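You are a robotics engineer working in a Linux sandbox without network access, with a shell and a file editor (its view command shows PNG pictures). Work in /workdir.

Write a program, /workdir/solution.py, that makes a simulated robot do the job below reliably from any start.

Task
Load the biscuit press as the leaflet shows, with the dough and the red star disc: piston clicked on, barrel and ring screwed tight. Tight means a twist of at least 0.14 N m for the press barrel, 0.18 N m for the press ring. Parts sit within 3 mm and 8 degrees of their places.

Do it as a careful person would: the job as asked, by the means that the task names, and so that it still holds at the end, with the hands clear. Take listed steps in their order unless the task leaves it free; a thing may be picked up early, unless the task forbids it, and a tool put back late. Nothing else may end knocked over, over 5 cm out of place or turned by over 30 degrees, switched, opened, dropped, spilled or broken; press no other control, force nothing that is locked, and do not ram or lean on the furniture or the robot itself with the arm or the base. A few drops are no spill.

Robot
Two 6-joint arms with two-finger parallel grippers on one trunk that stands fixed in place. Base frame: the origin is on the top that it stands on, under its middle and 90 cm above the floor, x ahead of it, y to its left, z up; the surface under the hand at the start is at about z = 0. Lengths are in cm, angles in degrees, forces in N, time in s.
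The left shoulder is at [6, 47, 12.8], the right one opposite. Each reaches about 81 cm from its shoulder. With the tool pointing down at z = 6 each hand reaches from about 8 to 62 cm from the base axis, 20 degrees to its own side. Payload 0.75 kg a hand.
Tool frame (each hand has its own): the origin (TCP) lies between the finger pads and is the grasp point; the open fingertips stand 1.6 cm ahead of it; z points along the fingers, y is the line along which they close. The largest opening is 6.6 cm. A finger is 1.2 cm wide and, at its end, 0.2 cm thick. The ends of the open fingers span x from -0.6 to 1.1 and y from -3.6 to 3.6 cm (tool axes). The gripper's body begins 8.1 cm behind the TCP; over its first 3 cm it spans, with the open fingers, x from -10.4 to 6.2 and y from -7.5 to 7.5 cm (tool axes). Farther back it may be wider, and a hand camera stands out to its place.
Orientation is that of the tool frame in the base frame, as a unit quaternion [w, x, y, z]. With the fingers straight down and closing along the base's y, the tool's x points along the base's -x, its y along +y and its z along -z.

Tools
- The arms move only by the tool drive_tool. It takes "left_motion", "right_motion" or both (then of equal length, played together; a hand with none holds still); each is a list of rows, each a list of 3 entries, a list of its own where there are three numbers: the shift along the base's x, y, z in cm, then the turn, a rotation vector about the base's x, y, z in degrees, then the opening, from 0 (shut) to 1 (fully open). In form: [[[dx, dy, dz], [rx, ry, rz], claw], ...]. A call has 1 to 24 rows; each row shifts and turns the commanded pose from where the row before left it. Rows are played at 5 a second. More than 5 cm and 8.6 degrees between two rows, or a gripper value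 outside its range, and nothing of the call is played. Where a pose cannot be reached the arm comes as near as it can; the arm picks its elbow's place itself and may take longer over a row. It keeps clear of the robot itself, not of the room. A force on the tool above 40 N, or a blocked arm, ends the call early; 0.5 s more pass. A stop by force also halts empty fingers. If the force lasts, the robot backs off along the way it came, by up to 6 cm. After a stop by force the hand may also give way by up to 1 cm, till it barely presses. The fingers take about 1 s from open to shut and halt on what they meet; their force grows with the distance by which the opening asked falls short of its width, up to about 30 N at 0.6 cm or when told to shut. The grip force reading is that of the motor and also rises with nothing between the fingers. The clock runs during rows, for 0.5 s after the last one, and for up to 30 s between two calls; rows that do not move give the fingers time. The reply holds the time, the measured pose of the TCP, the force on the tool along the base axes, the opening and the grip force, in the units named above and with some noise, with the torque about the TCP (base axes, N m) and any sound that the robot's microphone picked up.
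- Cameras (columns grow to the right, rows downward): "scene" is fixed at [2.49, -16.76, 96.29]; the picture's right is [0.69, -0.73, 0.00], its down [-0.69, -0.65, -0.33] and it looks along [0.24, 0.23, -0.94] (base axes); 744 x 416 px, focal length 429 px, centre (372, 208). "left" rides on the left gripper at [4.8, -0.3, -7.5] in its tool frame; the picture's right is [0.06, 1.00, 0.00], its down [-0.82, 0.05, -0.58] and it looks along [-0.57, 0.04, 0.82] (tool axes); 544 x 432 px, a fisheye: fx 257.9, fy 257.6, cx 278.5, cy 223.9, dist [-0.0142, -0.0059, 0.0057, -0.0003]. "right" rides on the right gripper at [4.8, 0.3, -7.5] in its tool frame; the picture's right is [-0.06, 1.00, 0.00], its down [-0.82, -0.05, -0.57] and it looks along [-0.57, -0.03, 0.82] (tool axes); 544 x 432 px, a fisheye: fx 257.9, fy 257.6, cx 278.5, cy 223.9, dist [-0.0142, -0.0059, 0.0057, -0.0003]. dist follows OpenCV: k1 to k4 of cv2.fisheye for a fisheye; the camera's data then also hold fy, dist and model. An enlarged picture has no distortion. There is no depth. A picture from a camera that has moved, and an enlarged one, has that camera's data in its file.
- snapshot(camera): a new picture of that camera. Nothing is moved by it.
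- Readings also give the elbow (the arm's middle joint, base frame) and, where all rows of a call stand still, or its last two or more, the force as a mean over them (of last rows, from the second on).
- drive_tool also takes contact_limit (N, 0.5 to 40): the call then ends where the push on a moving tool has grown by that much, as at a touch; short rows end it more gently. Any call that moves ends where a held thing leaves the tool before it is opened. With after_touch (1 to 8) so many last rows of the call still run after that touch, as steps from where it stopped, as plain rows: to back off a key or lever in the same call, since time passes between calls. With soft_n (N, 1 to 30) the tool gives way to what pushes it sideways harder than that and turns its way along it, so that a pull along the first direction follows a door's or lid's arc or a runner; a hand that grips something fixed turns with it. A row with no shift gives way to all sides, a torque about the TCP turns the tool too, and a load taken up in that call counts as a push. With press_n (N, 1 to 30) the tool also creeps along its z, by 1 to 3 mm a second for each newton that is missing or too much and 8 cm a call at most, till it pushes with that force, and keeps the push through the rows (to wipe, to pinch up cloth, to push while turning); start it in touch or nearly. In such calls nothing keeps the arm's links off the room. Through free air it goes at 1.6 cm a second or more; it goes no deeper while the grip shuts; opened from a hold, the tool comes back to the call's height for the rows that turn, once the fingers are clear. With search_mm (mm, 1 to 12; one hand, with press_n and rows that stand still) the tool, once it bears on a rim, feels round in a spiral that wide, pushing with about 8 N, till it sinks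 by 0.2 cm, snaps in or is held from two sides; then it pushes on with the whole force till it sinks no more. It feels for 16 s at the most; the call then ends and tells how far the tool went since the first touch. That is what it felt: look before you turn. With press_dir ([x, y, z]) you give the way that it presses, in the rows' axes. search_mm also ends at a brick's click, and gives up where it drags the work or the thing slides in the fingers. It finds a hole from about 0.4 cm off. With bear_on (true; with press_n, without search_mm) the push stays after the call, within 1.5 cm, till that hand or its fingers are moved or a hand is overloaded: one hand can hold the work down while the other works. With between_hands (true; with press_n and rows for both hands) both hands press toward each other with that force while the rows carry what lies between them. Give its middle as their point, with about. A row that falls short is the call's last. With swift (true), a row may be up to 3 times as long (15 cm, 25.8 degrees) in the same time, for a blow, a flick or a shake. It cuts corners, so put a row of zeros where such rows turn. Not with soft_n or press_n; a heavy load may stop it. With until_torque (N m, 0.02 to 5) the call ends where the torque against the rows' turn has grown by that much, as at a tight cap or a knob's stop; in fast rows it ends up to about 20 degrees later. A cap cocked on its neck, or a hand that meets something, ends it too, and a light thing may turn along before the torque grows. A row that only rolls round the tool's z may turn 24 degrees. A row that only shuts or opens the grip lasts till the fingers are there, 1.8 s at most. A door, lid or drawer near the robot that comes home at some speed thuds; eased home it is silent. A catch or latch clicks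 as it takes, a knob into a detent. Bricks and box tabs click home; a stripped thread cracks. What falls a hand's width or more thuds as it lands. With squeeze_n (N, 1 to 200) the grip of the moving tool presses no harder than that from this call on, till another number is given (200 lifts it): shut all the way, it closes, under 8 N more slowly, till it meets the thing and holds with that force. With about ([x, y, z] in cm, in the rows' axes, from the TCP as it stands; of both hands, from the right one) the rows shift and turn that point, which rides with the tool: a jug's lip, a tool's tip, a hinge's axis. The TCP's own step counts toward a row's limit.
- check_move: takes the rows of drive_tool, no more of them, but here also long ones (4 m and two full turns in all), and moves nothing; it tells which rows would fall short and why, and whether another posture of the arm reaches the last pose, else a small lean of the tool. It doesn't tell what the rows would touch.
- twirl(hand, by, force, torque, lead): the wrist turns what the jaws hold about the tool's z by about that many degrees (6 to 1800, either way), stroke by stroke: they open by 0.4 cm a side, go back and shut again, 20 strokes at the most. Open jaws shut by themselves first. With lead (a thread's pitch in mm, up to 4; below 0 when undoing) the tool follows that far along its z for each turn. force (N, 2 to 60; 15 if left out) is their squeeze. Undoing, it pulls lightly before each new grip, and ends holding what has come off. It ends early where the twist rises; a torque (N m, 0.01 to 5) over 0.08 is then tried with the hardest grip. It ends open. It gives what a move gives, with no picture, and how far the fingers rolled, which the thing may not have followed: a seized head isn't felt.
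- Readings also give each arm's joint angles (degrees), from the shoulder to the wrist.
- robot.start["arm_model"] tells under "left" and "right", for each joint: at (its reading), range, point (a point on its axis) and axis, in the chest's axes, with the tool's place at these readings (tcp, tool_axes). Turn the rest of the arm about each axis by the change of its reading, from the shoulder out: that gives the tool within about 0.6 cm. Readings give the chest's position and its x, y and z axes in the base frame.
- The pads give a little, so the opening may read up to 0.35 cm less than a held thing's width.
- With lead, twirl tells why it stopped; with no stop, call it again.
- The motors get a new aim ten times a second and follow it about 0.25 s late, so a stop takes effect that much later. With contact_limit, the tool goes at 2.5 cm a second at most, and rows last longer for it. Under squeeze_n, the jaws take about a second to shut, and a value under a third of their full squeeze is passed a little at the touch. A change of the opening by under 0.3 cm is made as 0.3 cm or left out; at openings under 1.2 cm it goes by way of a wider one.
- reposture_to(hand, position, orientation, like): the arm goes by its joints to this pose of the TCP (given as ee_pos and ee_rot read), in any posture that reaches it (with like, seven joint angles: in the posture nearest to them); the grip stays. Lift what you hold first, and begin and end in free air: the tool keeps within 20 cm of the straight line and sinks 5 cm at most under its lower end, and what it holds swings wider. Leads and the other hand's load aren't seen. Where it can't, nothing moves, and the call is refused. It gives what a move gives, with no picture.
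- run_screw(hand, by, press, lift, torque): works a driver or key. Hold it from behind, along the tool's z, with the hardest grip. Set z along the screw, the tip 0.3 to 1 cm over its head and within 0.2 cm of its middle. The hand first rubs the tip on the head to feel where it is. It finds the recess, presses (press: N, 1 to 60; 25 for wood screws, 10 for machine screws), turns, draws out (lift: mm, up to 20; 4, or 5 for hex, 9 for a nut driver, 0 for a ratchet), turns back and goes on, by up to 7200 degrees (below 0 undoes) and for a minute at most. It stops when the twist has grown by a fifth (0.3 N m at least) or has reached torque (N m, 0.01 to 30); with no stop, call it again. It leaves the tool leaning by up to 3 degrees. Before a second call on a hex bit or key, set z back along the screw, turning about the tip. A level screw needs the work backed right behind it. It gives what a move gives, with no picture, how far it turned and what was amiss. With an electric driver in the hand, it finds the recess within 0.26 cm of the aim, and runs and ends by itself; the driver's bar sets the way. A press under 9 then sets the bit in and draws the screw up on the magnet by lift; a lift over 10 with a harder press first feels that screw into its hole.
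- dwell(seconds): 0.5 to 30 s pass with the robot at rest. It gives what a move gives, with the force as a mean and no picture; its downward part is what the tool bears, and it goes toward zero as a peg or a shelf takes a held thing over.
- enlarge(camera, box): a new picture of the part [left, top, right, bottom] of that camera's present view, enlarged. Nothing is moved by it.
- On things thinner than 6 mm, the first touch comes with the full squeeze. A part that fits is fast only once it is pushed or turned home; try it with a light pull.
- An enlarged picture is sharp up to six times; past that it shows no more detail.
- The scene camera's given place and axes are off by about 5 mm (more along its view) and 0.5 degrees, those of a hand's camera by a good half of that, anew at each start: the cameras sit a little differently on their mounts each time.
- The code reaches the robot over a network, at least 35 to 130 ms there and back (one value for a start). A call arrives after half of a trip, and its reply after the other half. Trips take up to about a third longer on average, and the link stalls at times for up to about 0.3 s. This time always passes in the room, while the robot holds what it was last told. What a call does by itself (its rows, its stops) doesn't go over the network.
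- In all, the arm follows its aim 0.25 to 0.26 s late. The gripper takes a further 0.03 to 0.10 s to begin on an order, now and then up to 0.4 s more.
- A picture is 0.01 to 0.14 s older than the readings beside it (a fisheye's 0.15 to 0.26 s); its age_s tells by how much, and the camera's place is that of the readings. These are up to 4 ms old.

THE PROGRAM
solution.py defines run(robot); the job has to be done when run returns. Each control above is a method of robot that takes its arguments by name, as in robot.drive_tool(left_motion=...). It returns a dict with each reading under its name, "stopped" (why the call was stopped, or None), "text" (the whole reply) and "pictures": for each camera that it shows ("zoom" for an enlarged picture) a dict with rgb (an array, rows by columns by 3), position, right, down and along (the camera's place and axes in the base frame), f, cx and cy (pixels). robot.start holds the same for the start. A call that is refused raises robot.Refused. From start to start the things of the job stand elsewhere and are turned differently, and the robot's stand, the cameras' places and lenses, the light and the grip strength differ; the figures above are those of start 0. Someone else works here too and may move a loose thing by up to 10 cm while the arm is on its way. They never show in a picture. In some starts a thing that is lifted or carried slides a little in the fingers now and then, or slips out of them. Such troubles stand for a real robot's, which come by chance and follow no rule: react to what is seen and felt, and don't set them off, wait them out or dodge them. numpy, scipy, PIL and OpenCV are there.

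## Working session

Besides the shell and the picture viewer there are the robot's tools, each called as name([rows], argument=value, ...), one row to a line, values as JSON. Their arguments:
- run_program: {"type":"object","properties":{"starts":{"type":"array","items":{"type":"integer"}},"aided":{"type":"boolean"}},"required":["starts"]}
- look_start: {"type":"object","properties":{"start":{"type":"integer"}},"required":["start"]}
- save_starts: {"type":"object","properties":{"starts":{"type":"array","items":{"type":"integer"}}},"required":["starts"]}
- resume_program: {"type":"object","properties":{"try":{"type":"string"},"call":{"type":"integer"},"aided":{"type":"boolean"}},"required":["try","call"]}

Start 0 reads:
time: 0.0
left_ee_pos: [34.3, 7.98, 23.23]
left_ee_rot: [-0.005, 0.003, 1.0, 0.007]
left_ft_force: [0.6, 0.5, -0.3]
left_torque: [-0.01, -0.02, -0.01]
left_grip_width: 6.6
left_grip_force: 0.0
left_joint angles: [54.0, 28.0, 0.0, 49.1, 0.0, 104.0, 53.7]
left_elbow: [17.32, 31.4, 36.49]
right_ee_pos: [29.83, -18.9, 25.99]
right_ee_rot: [-0.004, -0.002, 1.0, -0.004]
right_ft_force: [-0.9, 0.6, -0.4]
right_torque: [-0.04, -0.01, 0.01]
right_grip_width: 6.6
right_grip_force: 0.0
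right_joint angles: [49.7, 2.5, 0.0, 80.9, 0.1, 97.3, 49.3]
right_elbow: [10.71, -41.5, 42.49]
chest position: [0.01, 0.01, 12.8]
chest axes: [[1.0, 0.0004, 0.0], [-0.0004, 1.0, 0.0], [0.0, 0.0, 1.0]]
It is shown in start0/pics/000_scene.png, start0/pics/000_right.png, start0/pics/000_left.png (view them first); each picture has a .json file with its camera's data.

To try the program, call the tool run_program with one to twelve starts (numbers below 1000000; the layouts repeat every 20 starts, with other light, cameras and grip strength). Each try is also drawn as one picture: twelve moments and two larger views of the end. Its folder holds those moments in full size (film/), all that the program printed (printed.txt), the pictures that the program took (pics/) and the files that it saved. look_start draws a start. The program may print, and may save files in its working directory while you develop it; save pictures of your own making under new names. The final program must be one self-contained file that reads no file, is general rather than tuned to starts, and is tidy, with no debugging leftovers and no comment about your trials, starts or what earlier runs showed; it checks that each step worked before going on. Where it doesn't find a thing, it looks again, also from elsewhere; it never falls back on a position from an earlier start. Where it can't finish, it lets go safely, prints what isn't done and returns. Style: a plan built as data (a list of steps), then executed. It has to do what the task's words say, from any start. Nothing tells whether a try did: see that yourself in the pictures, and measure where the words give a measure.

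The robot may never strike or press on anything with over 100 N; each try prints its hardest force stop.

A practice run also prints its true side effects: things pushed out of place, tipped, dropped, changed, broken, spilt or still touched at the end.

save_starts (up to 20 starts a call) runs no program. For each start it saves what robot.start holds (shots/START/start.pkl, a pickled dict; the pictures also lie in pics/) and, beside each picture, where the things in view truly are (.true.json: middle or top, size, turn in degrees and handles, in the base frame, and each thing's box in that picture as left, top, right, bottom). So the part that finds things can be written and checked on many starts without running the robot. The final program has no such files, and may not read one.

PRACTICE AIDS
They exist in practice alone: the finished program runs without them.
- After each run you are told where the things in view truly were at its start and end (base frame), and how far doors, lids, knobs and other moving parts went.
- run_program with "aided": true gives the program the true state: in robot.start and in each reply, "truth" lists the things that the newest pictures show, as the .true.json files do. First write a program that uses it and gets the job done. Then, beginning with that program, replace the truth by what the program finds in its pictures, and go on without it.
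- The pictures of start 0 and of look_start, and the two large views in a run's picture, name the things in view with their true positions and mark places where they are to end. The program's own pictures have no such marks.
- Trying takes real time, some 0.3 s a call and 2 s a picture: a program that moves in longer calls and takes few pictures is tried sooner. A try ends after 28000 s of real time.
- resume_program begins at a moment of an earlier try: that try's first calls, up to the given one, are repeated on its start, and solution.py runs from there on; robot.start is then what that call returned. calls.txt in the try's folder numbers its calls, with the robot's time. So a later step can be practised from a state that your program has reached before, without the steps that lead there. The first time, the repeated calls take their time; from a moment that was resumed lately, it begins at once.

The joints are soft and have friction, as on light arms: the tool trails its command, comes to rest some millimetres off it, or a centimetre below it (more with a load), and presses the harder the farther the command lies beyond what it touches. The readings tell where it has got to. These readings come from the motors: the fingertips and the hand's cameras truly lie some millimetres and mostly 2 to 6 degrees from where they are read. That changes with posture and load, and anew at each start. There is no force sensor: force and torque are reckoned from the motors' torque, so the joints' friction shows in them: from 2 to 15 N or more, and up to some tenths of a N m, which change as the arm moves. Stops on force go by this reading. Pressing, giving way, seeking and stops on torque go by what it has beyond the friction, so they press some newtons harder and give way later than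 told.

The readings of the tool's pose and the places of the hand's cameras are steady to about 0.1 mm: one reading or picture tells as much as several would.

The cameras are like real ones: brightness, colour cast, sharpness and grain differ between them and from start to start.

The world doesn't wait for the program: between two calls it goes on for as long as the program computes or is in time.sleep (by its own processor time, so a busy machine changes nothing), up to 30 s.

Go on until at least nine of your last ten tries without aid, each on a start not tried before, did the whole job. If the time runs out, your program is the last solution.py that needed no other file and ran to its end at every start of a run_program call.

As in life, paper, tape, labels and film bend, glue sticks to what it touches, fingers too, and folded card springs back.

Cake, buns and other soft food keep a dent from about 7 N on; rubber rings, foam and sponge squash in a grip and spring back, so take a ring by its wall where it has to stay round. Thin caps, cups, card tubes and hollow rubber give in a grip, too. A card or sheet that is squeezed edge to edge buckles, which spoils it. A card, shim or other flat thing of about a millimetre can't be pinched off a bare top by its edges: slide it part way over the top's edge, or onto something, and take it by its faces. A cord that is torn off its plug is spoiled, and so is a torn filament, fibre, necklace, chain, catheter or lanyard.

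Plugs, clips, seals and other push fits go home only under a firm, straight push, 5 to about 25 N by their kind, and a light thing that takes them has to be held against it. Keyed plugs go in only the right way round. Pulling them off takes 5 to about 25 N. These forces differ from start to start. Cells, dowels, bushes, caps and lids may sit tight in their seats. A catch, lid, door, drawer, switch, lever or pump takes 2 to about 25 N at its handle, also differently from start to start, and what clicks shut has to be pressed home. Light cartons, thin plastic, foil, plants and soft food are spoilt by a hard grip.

```bash
cd /workdir; ls -laR . | head -50; cat start0/pics/*.json; nproc; free -g; python3 -V; python3 -c "import cv2, numpy, scipy; print(cv2.__version__, numpy.__version__, scipy.__version__)"
```

```text
.:
total 16
drwxr-xr-x  4 agent agent 4096 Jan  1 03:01 .
drwxr-xr-x 22 root  root  4096 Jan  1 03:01 ..
drwxr-xr-x  2 agent agent 4096 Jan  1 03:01 pics
drwxr-xr-x  3 agent agent 4096 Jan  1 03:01 start0

./pics:
total 8
drwxr-xr-x 2 agent agent 4096 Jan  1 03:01 .
drwxr-xr-x 4 agent agent 4096 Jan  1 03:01 ..

./start0:
total 12
drwxr-xr-x 3 agent agent 4096 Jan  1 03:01 .
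drwxr-xr-x 4 agent agent 4096 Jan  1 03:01 ..
drwxr-xr-x 2 agent agent 4096 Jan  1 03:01 pics

./start0/pics:
total 1124
drwxr-xr-x 2 agent agent   4096 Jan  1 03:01 .
drwxr-xr-x 3 agent agent   4096 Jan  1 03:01 ..
-rw-r--r-- 1 agent agent    271 Jan  1  1970 000_left.json
-rw-r--r-- 1 agent agent 318729 Jan  1  1970 000_left.png
-rw-r--r-- 1 agent agent    274 Jan  1  1970 000_right.json
-rw-r--r-- 1 agent agent 347535 Jan  1  1970 000_right.png
-rw-r--r-- 1 agent agent    194 Jan  1  1970 000_scene.json
-rw-r--r-- 1 agent agent 460544 Jan  1  1970 000_scene.png
{"position": [29.59, 7.6, 30.79], "right": [-0.0545, 0.9984, 0.0153], "down": [0.8226, 0.0363, 0.5675], "along": [0.5661, 0.0435, -0.8232], "f": 257.9, "cx": 278.5, "cy": 223.9, "fy": 257.6, "dist": [-0.0142, -0.0059, 0.0057, -0.0003], "model": "fisheye", "age_s": 0.171}{"position": [25.14, -18.53, 33.55], "right": [0.055, 0.9985, -0.0082], "down": [0.8211, -0.0405, 0.5694], "along": [0.5682, -0.0381, -0.822], "f": 257.9, "cx": 278.5, "cy": 223.9, "fy": 257.6, "dist": [-0.0142, -0.0059, 0.0057, -0.0003], "model": "fisheye", "age_s": 0.184}{"position": [2.49, -16.76, 96.29], "right": [0.6887, -0.7251, 0.0], "down": [-0.685, -0.6506, -0.3278], "along": [0.2377, 0.2258, -0.9447], "f": 429.3, "cx": 372.0, "cy": 208.0, "age_s": 0.044}2
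               total        used        free      shared  buff/cache   available
Mem:               3           0           3           0           0           3
Swap:              0           0           0
Python 3.13.15
4.12.0 2.3.5 1.16.1
```

View /workdir/start0/pics/000_scene.png

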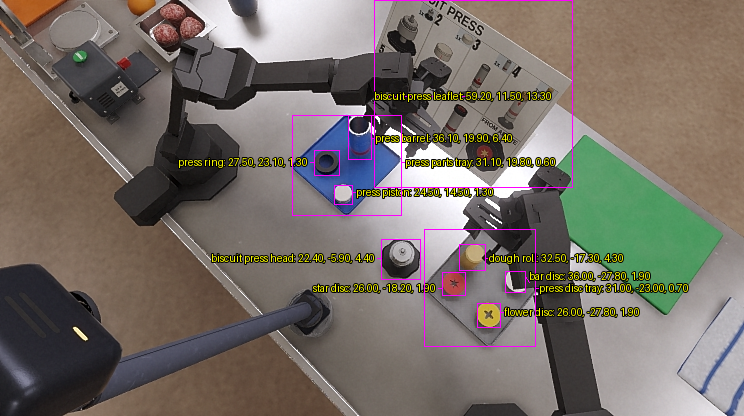

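View /workdir/start0/pics/000_right.png

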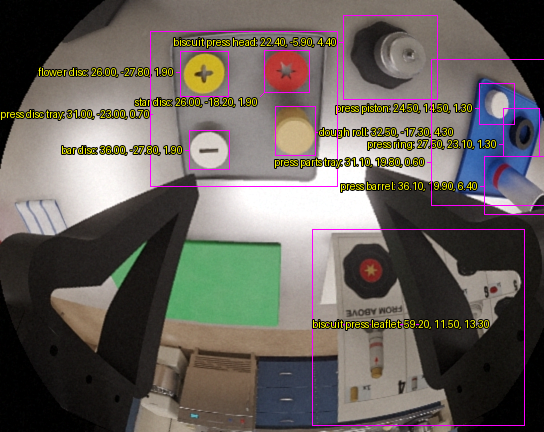

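View /workdir/start0/pics/000_left.png

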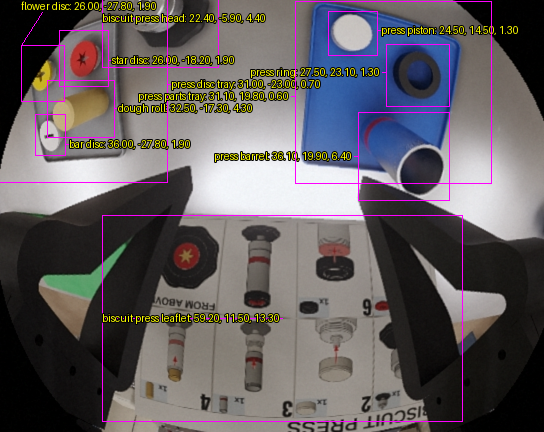

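save_starts(starts=[0,1,2,3,4,5,6,7,8,9,10,11,12,13,14,15,16,17,18,19])

```text
shots/0: start.pkl, pics/000_scene.true.json, pics/000_right.true.json, pics/000_left.true.json
shots/1: start.pkl, pics/000_scene.true.json, pics/000_right.true.json, pics/000_left.true.json
shots/2: start.pkl, pics/000_scene.true.json, pics/000_right.true.json, pics/000_left.true.json
shots/3: start.pkl, pics/000_scene.true.json, pics/000_right.true.json, pics/000_left.true.json
shots/4: start.pkl, pics/000_scene.true.json, pics/000_right.true.json, pics/000_left.true.json
shots/5: start.pkl, pics/000_scene.true.json, pics/000_right.true.json, pics/000_left.true.json
shots/6: start.pkl, pics/000_scene.true.json, pics/000_right.true.json, pics/000_left.true.json
shots/7: start.pkl, pics/000_scene.true.json, pics/000_right.true.json, pics/000_left.true.json
shots/8: start.pkl, pics/000_scene.true.json, pics/000_right.true.json, pics/000_left.true.json
shots/9: start.pkl, pics/000_scene.true.json, pics/000_right.true.json, pics/000_left.true.json
shots/10: start.pkl, pics/000_scene.true.json, pics/000_right.true.json, pics/000_left.true.json
shots/11: start.pkl, pics/000_scene.true.json, pics/000_right.true.json, pics/000_left.true.json
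shots/12: start.pkl, pics/000_scene.true.json, pics/000_right.true.json, pics/000_left.true.json
shots/13: start.pkl, pics/000_scene.true.json, pics/000_right.true.json, pics/000_left.true.json
shots/14: start.pkl, pics/000_scene.true.json, pics/000_right.true.json, pics/000_left.true.json
shots/15: start.pkl, pics/000_scene.true.json, pics/000_right.true.json, pics/000_left.true.json
shots/16: start.pkl, pics/000_scene.true.json, pics/000_right.true.json, pics/000_left.true.json
shots/17: start.pkl, pics/000_scene.true.json, pics/000_right.true.json, pics/000_left.true.json
shots/18: start.pkl, pics/000_scene.true.json, pics/000_right.true.json, pics/000_left.true.json
shots/19: start.pkl, pics/000_scene.true.json, pics/000_right.true.json, pics/000_left.true.json
```

```bash
cd /workdir; ls -R shots | head -40; cat shots/0/pics/*scene*.true.json; python3 -c "
import pickle
d=pickle.load(open('shots/0/start.pkl','rb'))
for k,v in d.items():
    if k=='pictures':
        for c,p in v.items(): print(c,{a:(b if a!='rgb' else b.shape) for a,b in p.items()})
    else: print(k,v)
"
```

```text
shots:
0
1
10
11
12
13
14
15
16
17
18
19
2
3
4
5
6
7
8
9

shots/0:
pics
start.pkl

shots/0/pics:
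000_left.json
000_left.png
000_left.true.json
000_right.json
000_right.png
000_right.true.json
000_scene.json
000_scene.png
000_scene.true.json

shots/1:
pics
start.pkl
{"time_s": 0.0, "things": [{"name": "biscuit press head", "centre": [22.4, -5.9, 4.4], "size": [9.1, 9.2, 8.7], "yaw": -99.0, "tilt": 0, "foot_top_z": [0.0, 8.7], "box": [381, 239, 420, 279]}, {"name": "dough roll", "centre": [32.5, -17.3, 4.3], "size": [4.0, 4.0, 7.8], "yaw": -34.0, "tilt": 0, "foot_top_z": [0.4, 8.2], "box": [459, 244, 485, 270]}, {"name": "star disc", "centre": [26.0, -18.2, 1.9], "size": [5.0, 5.0, 1.0], "yaw": -90.0, "tilt": 0, "foot_top_z": [1.4, 2.4], "box": [442, 272, 465, 295]}, {"name": "press piston", "centre": [24.5, 14.5, 1.3], "size": [4.2, 4.2, 1.8], "yaw": 100.0, "tilt": 0, "foot_top_z": [0.4, 2.2], "box": [334, 185, 352, 204]}, {"name": "press barrel", "centre": [36.1, 19.9, 6.4], "size": [5.0, 5.0, 12.0], "yaw": -89.0, "tilt": 0, "foot_top_z": [0.4, 12.4], "box": [348, 115, 371, 159]}, {"name": "press ring", "centre": [27.5, 23.1, 1.3], "size": [5.8, 5.8, 1.8], "yaw": -107.0, "tilt": 0, "foot_top_z": [0.4, 2.2], "box": [314, 150, 339, 175]}, {"name": "flower disc", "centre": [26.0, -27.8, 1.9], "size": [5.0, 5.0, 1.0], "yaw": -90.0, "tilt": 0, "foot_top_z": [1.4, 2.4], "box": [477, 303, 500, 327]}, {"name": "press disc tray", "centre": [31.0, -23.0, 0.7], "size": [19.0, 20.0, 1.4], "yaw": -90.0, "tilt": 0, "foot_top_z": [0.0, 1.4], "box": [424, 229, 535, 346]}, {"name": "press parts tray", "centre": [31.1, 19.8, 0.6], "size": [19.0, 20.0, 1.2], "yaw": -89.0, "tilt": 0, "foot_top_z": [0.0, 1.2], "box": [292, 115, 401, 215]}, {"name": "bar disc", "centre": [36.0, -27.8, 1.9], "size": [5.0, 5.0, 1.0], "yaw": -90.0, "tilt": 0, "foot_top_z": [1.4, 2.4], "box": [505, 271, 525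, 292]}, {"name": "biscuit press leaflet", "centre": [59.2, 11.5, 13.3], "size": [42.0, 19.3, 26.5], "yaw": -88.0, "tilt": 0, "foot_top_z": [0.0, 26.5], "box": [374, 0, 572, 187]}]}stopped None
text time: 0.0
left_ee_pos: [34.3, 7.98, 23.23]
left_ee_rot: [-0.005, 0.003, 1.0, 0.007]
left_ft_force: [0.6, 0.5, -0.3]
left_torque: [-0.01, -0.02, -0.01]
left_grip_width: 6.6
left_grip_force: 0.0
left_joint angles: [54.0, 28.0, 0.0, 49.1, 0.0, 104.0, 53.7]
left_elbow: [17.32, 31.4, 36.49]
right_ee_pos: [29.83, -18.9, 25.99]
right_ee_rot: [-0.004, -0.002, 1.0, -0.004]
right_ft_force: [-0.9, 0.6, -0.4]
right_torque: [-0.04, -0.01, 0.01]
right_grip_width: 6.6
right_grip_force: 0.0
right_joint angles: [49.7, 2.5, 0.0, 80.9, 0.1, 97.3, 49.3]
right_elbow: [10.71, -41.5, 42.49]
chest position: [0.01, 0.01, 12.8]
chest axes: [[1.0, 0.0004, 0.0], [-0.0004, 1.0, 0.0], [0.0, 0.0, 1.0]]
time 0.0
left_ee_pos [34.3, 7.98, 23.23]
left_ee_rot [-0.005, 0.003, 1.0, 0.007]
left_ft_force [0.6, 0.5, -0.3]
left_torque [-0.01, -0.02, -0.01]
left_grip_width 6.6
left_grip_force 0.0
left_joint angles [54.0, 28.0, 0.0, 49.1, 0.0, 104.0, 53.7]
left_elbow [17.32, 31.4, 36.49]
right_ee_pos [29.83, -18.9, 25.99]
right_ee_rot [-0.004, -0.002, 1.0, -0.004]
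right_ft_force [-0.9, 0.6, -0.4]
right_torque [-0.04, -0.01, 0.01]
right_grip_width 6.6
right_grip_force 0.0
right_joint angles [49.7, 2.5, 0.0, 80.9, 0.1, 97.3, 49.3]
right_elbow [10.71, -41.5, 42.49]
chest position [0.01, 0.01, 12.8]
chest axes [[1.0, 0.0004, 0.0], [-0.0004, 1.0, 0.0], [0.0, 0.0, 1.0]]
scene {'position': array([  2.49, -16.76,  96.29]), 'right': array([ 0.6887, -0.7251,  0.    ]), 'down': array([-0.685 , -0.6506, -0.3278]), 'along': array([ 0.2377,  0.2258, -0.9447]), 'f': 429.3, 'cx': 372.0, 'cy': 208.0, 'age_s': 0.044, 'rgb': (416, 744, 3)}
right {'position': array([ 25.14, -18.53,  33.55]), 'right': array([ 0.055 ,  0.9985, -0.0082]), 'down': array([ 0.8211, -0.0405,  0.5694]), 'along': array([ 0.5682, -0.0381, -0.822 ]), 'f': 257.9, 'cx': 278.5, 'cy': 223.9, 'fy': 257.6, 'dist': array([-0.0142, -0.0059,  0.0057, -0.0003]), 'model': 'fisheye', 'age_s': 0.184, 'rgb': (432, 544, 3)}
left {'position': array([29.59,  7.6 , 30.79]), 'right': array([-0.0545,  0.9984,  0.0153]), 'down': array([0.8226, 0.0363, 0.5675]), 'along': array([ 0.5661,  0.0435, -0.8232]), 'f': 257.9, 'cx': 278.5, 'cy': 223.9, 'fy': 257.6, 'dist': array([-0.0142, -0.0059,  0.0057, -0.0003]), 'model': 'fisheye', 'age_s': 0.171, 'rgb': (432, 544, 3)}
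arm_model {'left': {'at': [54.02, 27.98, 0.0, 49.08, 0.01, 103.97, 53.7], 'range': [[-175.0, 175.0], [-104.0, 70.0], [0.0, 0.0], [2.0, 178.0], [-175.0, 175.0], [-105.0, 126.0], [-175.0, 175.0]], 'point': [[6.0, 47.0, -4.8], [6.0, 47.0, 0.0], [6.0, 47.0, 0.0], [17.36, 31.35, 23.7], [28.81, 15.58, 28.18], [34.53, 7.69, 30.42], [34.42, 7.84, 19.94]], 'axis': [[0.0, 0.0, -1.0], [0.8093, 0.5874, 0.0], [0.0, 0.0, 0.0], [0.8093, 0.5874, 0.0], [-0.5725, 0.7887, -0.2238], [0.8093, 0.5874, -0.0001], [0.0107, -0.0145, 0.9998]], 'slides': [False, False, False, False, False, False, False], 'tcp': [34.33, 7.98, 10.44], 'tool_axes': [[-0.9999, 0.0049, 0.01], [0.0051, 0.9999, 0.0145], [-0.0099, 0.0145, -0.9998]]}, 'right': {'at': [49.67, 2.52, 0.0, 80.89, 0.06, 97.26, 49.34], 'range': [[-175.0, 175.0], [-104.0, 70.0], [0.0, 0.0], [2.0, 178.0], [-175.0, 175.0], [-105.0, 126.0], [-175.0, 175.0]], 'point': [[6.0, -47.0, -4.8], [6.0, -47.0, 0.0], [6.0, -47.0, 0.0], [10.7, -41.46, 29.71], [23.56, -26.32, 32.01], [29.99, -18.74, 33.16], [29.91, -18.83, 22.69]], 'axis': [[0.0, 0.0, 1.0], [-0.7623, 0.6472, 0.0], [0.0, 0.0, 0.0], [-0.7623, 0.6472, 0.0], [0.6429, 0.7572, 0.1149], [-0.7624, 0.6471, 0.001], [-0.0082, -0.0081, -0.9999]], 'slides': [False, False, False, False, False, False, False], 'tcp': [29.84, -18.9, 13.19], 'tool_axes': [[-1.0, -0.0049, 0.0074], [-0.005, 1.0, -0.008], [-0.0074, -0.0081, -0.9999]]}}
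```

```bash
cd /workdir; python3 -c "
import json,glob,pickle
for s in range(20):
    th={}
    for c in ['scene','left','right']:
        d=json.load(open(f'shots/{s}/pics/000_{c}.true.json'))
        for t in d['things']: th.setdefault(t['name'],t)
    p=pickle.load(open(f'shots/{s}/start.pkl','rb'))
    print('---',s,p['left_ee_pos'],p['right_ee_pos'],p['pictures']['scene']['position'],p['pictures']['scene']['f'],p['chest position'])
    for n in sorted(th): t=th[n]; print('   ',n,t['centre'],t['size'],t['yaw'],t['tilt'],t['foot_top_z'])
" > layouts.txt; head -100 layouts.txt
python3 -c "
from PIL import Image
for k in range(3):
    W=Image.new('RGB',(744*2,416*4))
    for i in range(8):
        s=k*8+i
        if s<20: W.paste(Image.open(f'shots/{s}/pics/000_scene.png'),((i%2)*744,(i//2)*416))
    W.save(f'pics/scenes{k}.png')
"
```

```text
--- 0 [34.3, 7.98, 23.23] [29.83, -18.9, 25.99] [  2.49 -16.76  96.29] 429.3 [0.01, 0.01, 12.8]
    bar disc [36.0, -27.8, 1.9] [5.0, 5.0, 1.0] -90.0 0 [1.4, 2.4]
    biscuit press head [22.4, -5.9, 4.4] [9.1, 9.2, 8.7] -99.0 0 [0.0, 8.7]
    biscuit press leaflet [59.2, 11.5, 13.3] [42.0, 19.3, 26.5] -88.0 0 [0.0, 26.5]
    dough roll [32.5, -17.3, 4.3] [4.0, 4.0, 7.8] -34.0 0 [0.4, 8.2]
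    flower disc [26.0, -27.8, 1.9] [5.0, 5.0, 1.0] -90.0 0 [1.4, 2.4]
    press barrel [36.1, 19.9, 6.4] [5.0, 5.0, 12.0] -89.0 0 [0.4, 12.4]
    press disc tray [31.0, -23.0, 0.7] [19.0, 20.0, 1.4] -90.0 0 [0.0, 1.4]
    press parts tray [31.1, 19.8, 0.6] [19.0, 20.0, 1.2] -89.0 0 [0.0, 1.2]
    press piston [24.5, 14.5, 1.3] [4.2, 4.2, 1.8] 100.0 0 [0.4, 2.2]
    press ring [27.5, 23.1, 1.3] [5.8, 5.8, 1.8] -107.0 0 [0.4, 2.2]
    star disc [26.0, -18.2, 1.9] [5.0, 5.0, 1.0] -90.0 0 [1.4, 2.4]
--- 1 [32.72, 13.14, 23.31] [32.95, -12.47, 23.28] [-9.03 18.03 95.37] 571.5 [-0.02, 0.02, 12.81]
    bar disc [26.0, -27.8, 1.9] [5.0, 5.0, 1.0] -90.0 0 [1.4, 2.4]
    biscuit press head [13.9, -2.2, 4.4] [9.1, 9.2, 8.7] -75.0 0 [0.0, 8.7]
    biscuit press leaflet [50.1, 8.5, 13.3] [42.0, 19.3, 26.5] -92.0 0 [0.0, 26.5]
    chopping board [55.0, -37.0, 0.7] [38.0, 25.0, 1.3] 90.0 0 [0.0, 1.3]
    dough roll [22.3, -18.2, 4.3] [4.0, 4.0, 7.8] 18.0 0 [0.4, 8.2]
    flower disc [16.0, -27.8, 1.9] [5.0, 5.0, 1.0] -90.0 0 [1.4, 2.4]
    press barrel [28.1, 21.6, 6.4] [5.0, 5.0, 12.0] -102.0 0 [0.4, 12.4]
    press disc tray [21.0, -23.0, 0.7] [19.0, 20.0, 1.4] -90.0 0 [0.0, 1.4]
    press parts tray [23.2, 22.6, 0.6] [19.0, 20.0, 1.2] -102.0 0 [0.0, 1.2]
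    press piston [20.2, 16.2, 1.3] [4.2, 4.2, 1.8] 17.0 0 [0.4, 2.2]
    press ring [17.7, 25.0, 1.3] [5.8, 5.8, 1.8] -170.0 0 [0.4, 2.2]
    star disc [16.0, -18.2, 1.9] [5.0, 5.0, 1.0] -90.0 0 [1.4, 2.4]
--- 2 [28.62, 3.22, 26.05] [34.52, -23.46, 23.39] [-12.06   8.43  93.9 ] 571.5 [-0.01, 0.0, 12.8]
    bar disc [26.0, -32.8, 1.9] [5.0, 5.0, 1.0] -90.0 0 [1.4, 2.4]
    biscuit press head [18.0, -5.0, 4.4] [9.1, 9.2, 8.7] 51.0 0 [0.0, 8.7]
    biscuit press leaflet [50.3, 5.8, 13.3] [42.0, 19.3, 26.5] -80.0 0 [0.0, 26.5]
    chopping board [55.0, -42.0, 0.7] [38.0, 25.0, 1.3] 90.0 0 [0.0, 1.3]
    dough roll [24.3, -25.7, 4.3] [4.0, 4.0, 7.8] -4.0 0 [0.4, 8.2]
    flower disc [16.0, -32.8, 1.9] [5.0, 5.0, 1.0] -90.0 0 [1.4, 2.4]
    press barrel [27.3, 17.2, 6.4] [5.0, 5.0, 12.0] -70.0 0 [0.4, 12.4]
    press disc tray [21.0, -28.0, 0.7] [19.0, 20.0, 1.4] -90.0 0 [0.0, 1.4]
    press parts tray [22.6, 15.5, 0.6] [19.0, 20.0, 1.2] -70.0 0 [0.0, 1.2]
    press piston [20.2, 11.9, 1.3] [4.2, 4.2, 1.8] 11.0 0 [0.4, 2.2]
    press ring [16.4, 18.1, 1.3] [5.8, 5.8, 1.8] -70.0 0 [0.4, 2.2]
    star disc [16.0, -23.2, 1.9] [5.0, 5.0, 1.0] -90.0 0 [1.4, 2.4]
--- 3 [34.1, 24.17, 27.22] [28.12, -6.59, 27.91] [  6.4  -18.74  94.66] 440.4 [-0.0, 0.0, 12.8]
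    bar disc [31.0, -22.8, 1.9] [5.0, 5.0, 1.0] -90.0 0 [1.4, 2.4]
    biscuit press head [18.4, 0.6, 4.4] [9.1, 9.2, 8.7] 19.0 0 [0.0, 8.7]
    biscuit press leaflet [60.3, 11.2, 13.3] [42.0, 19.3, 26.5] -89.0 0 [0.0, 26.5]
    dough roll [29.5, -13.9, 4.3] [4.0, 4.0, 7.8] -43.0 0 [0.4, 8.2]
    flower disc [21.0, -22.8, 1.9] [5.0, 5.0, 1.0] -90.0 0 [1.4, 2.4]
    press barrel [30.8, 24.8, 6.4] [5.0, 5.0, 12.0] -82.0 0 [0.4, 12.4]
    press disc tray [26.0, -18.0, 0.7] [19.0, 20.0, 1.4] -90.0 0 [0.0, 1.4]
    press parts tray [25.9, 24.1, 0.6] [19.0, 20.0, 1.2] -82.0 0 [0.0, 1.2]
    press piston [25.0, 18.0, 1.3] [4.2, 4.2, 1.8] 3.0 0 [0.4, 2.2]
    press ring [18.6, 29.4, 1.3] [5.8, 5.8, 1.8] -65.0 0 [0.4, 2.2]
    star disc [21.0, -13.2, 1.9] [5.0, 5.0, 1.0] -90.0 0 [1.4, 2.4]
--- 4 [32.57, 13.64, 27.21] [35.53, -21.86, 23.4] [-35.4  -84.77  74.41] 571.5 [-0.0, 0.01, 12.78]
    bar disc [26.0, -27.8, 1.9] [5.0, 5.0, 1.0] -90.0 0 [1.4, 2.4]
    biscuit press head [22.7, -3.4, 4.4] [9.1, 9.2, 8.7] -21.0 0 [0.0, 8.7]
    biscuit press leaflet [45.1, 11.0, 13.3] [42.0, 19.3, 26.5] -93.0 0 [0.0, 26.5]
    chopping board [55.0, -37.0, 0.7] [38.0, 25.0, 1.3] 90.0 0 [0.0, 1.3]
    dough roll [23.9, -17.6, 4.3] [4.0, 4.0, 7.8] 177.0 0 [0.4, 8.2]
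    flower disc [16.0, -27.8, 1.9] [5.0, 5.0, 1.0] -90.0 0 [1.4, 2.4]
    press barrel [25.6, 19.2, 6.4] [5.0, 5.0, 12.0] -99.0 0 [0.4, 12.4]
    press disc tray [21.0, -23.0, 0.7] [19.0, 20.0, 1.4] -90.0 0 [0.0, 1.4]
    press parts tray [20.7, 20.0, 0.6] [19.0, 20.0, 1.2] -99.0 0 [0.0, 1.2]
    press piston [12.6, 16.3, 1.3] [4.2, 4.2, 1.8] -125.0 0 [0.4, 2.2]
    press ring [18.8, 26.4, 1.3] [5.8, 5.8, 1.8] 0.0 0 [0.4, 2.2]
    star disc [16.0, -18.2, 1.9] [5.0, 5.0, 1.0] -90.0 0 [1.4, 2.4]
--- 5 [30.81, 17.3, 28.4] [34.57, -7.1, 23.25] [ 4.27 12.97 98.98] 524.2 [-0.01, -0.01, 12.79]
    bar disc [31.0, -22.8, 1.9] [5.0, 5.0, 1.0] -90.0 0 [1.4, 2.4]
    biscuit press head [18.0, 0.9, 4.4] [9.1, 9.2, 8.7] 111.0 0 [0.0, 8.7]
    biscuit press leaflet [57.3, 11.7, 13.3] [42.0, 19.3, 26.5] -91.0 0 [0.0, 26.5]
    chopping board [60.0, -32.0, 0.7] [38.0, 25.0, 1.3] 90.0 0 [0.0, 1.3]
    dough roll [27.9, -14.6, 4.3] [4.0, 4.0, 7.8] -112.0 0 [0.4, 8.2]
    flower disc [21.0, -22.8, 1.9] [5.0, 5.0, 1.0] -90.0 0 [1.4, 2.4]
    press barrel [31.8, 26.2, 6.4] [5.0, 5.0, 12.0] -86.0 0 [0.4, 12.4]
    press disc tray [26.0, -18.0, 0.7] [19.0, 20.0, 1.4] -90.0 0 [0.0, 1.4]
    press parts tray [26.8, 25.9, 0.6] [19.0, 20.0, 1.2] -86.0 0 [0.0, 1.2]
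    press piston [20.4, 18.4, 1.3] [4.2, 4.2, 1.8] -34.0 0 [0.4, 2.2]
    press ring [21.5, 30.0, 1.3] [5.8, 5.8, 1.8] -86.0 0 [0.4, 2.2]
    star disc [21.0, -13.2, 1.9] [5.0, 5.0, 1.0] -90.0 0 [1.4, 2.4]
--- 6 [33.87, 9.77, 23.3] [30.24, -18.18, 25.81] [-22.51 -59.87  64.35] 571.5 [-0.01, 0.0, 12.8]
    bar disc [28.7, -33.6, 1.9] [5.0, 5.0, 1.0] -103.0 0 [1.4, 2.4]
    biscuit press head [19.7, -4.3, 4.4] [9.1, 9.2, 8.7] 17.0 0 [0.0, 8.7]
    biscuit press leaflet [53.7, 8.6, 13.3] [42.0, 19.3, 26.5] -91.0 0 [0.0, 26.5]
    dough roll [31.4, -27.6, 4.3] [4.0, 4.0, 7.8] -89.0 0 [0.4, 8.2]
    flower disc [19.0, -31.4, 1.9] [5.0, 5.0, 1.0] -103.0 0 [1.4, 2.4]
    press barrel [31.0, 14.0, 6.4] [5.0, 5.0, 12.0] -90.0 0 [0.4, 12.4]
    press disc tray [24.9, -27.8, 0.7] [19.0, 20.0, 1.4] -103.0 0 [0.0, 1.4]
    press parts tray [26.0, 14.0, 0.6] [19.0, 20.0, 1.2] -90.0 0 [0.0, 1.2]
    press piston [20.6, 12.3, 1.3] [4.2, 4.2, 1.8] -17.0 0 [0.4, 2.2]
    press ring [22.0, 20.3, 1.3] [5.8, 5.8, 1.8] 143.0 0 [0.4, 2.2]
    star disc [21.1, -22.1, 1.9] [5.0, 5.0, 1.0] -103.0 0 [1.4, 2.4]
--- 7 [34.74, 23.19, 23.37] [33.6, -10.57, 25.39] [ 3.05 -6.45 94.95] 408.7 [-0.01, 0.01, 12.79]
    bar disc [29.9, -23.6, 1.9] [5.0, 5.0, 1.0] -97.0 0 [1.4, 2.4]
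    biscuit press head [23.2, 2.7, 4.4] [9.1, 9.2, 8.7] 46.0 0 [0.0, 8.7]
    biscuit press leaflet [51.9, 14.5, 13.3] [42.0, 19.3, 26.5] -85.0 0 [0.0, 26.5]
    chopping board [60.0, -32.0, 0.7] [38.0, 25.0, 1.3] 90.0 0 [0.0, 1.3]
    dough roll [27.9, -13.0, 4.3] [4.0, 4.0, 7.8] 121.0 0 [0.4, 8.2]
    flower disc [20.0, -22.4, 1.9] [5.0, 5.0, 1.0] -97.0 0 [1.4, 2.4]
    press barrel [32.5, 25.7, 6.4] [5.0, 5.0, 12.0] -87.0 0 [0.4, 12.4]
    press disc tray [25.5, -18.2, 0.7] [19.0, 20.0, 1.4] -97.0 0 [0.0, 1.4]
    press parts tray [27.5, 25.4, 0.6] [19.0, 20.0, 1.2] -87.0 0 [0.0, 1.2]
    press piston [25.9, 19.5, 1.3] [4.2, 4.2, 1.8] -10.0 0 [0.4, 2.2]
    press ring [22.3, 29.7, 1.3] [5.8, 5.8, 1.8] -87.0 0 [0.4, 2.2]
```

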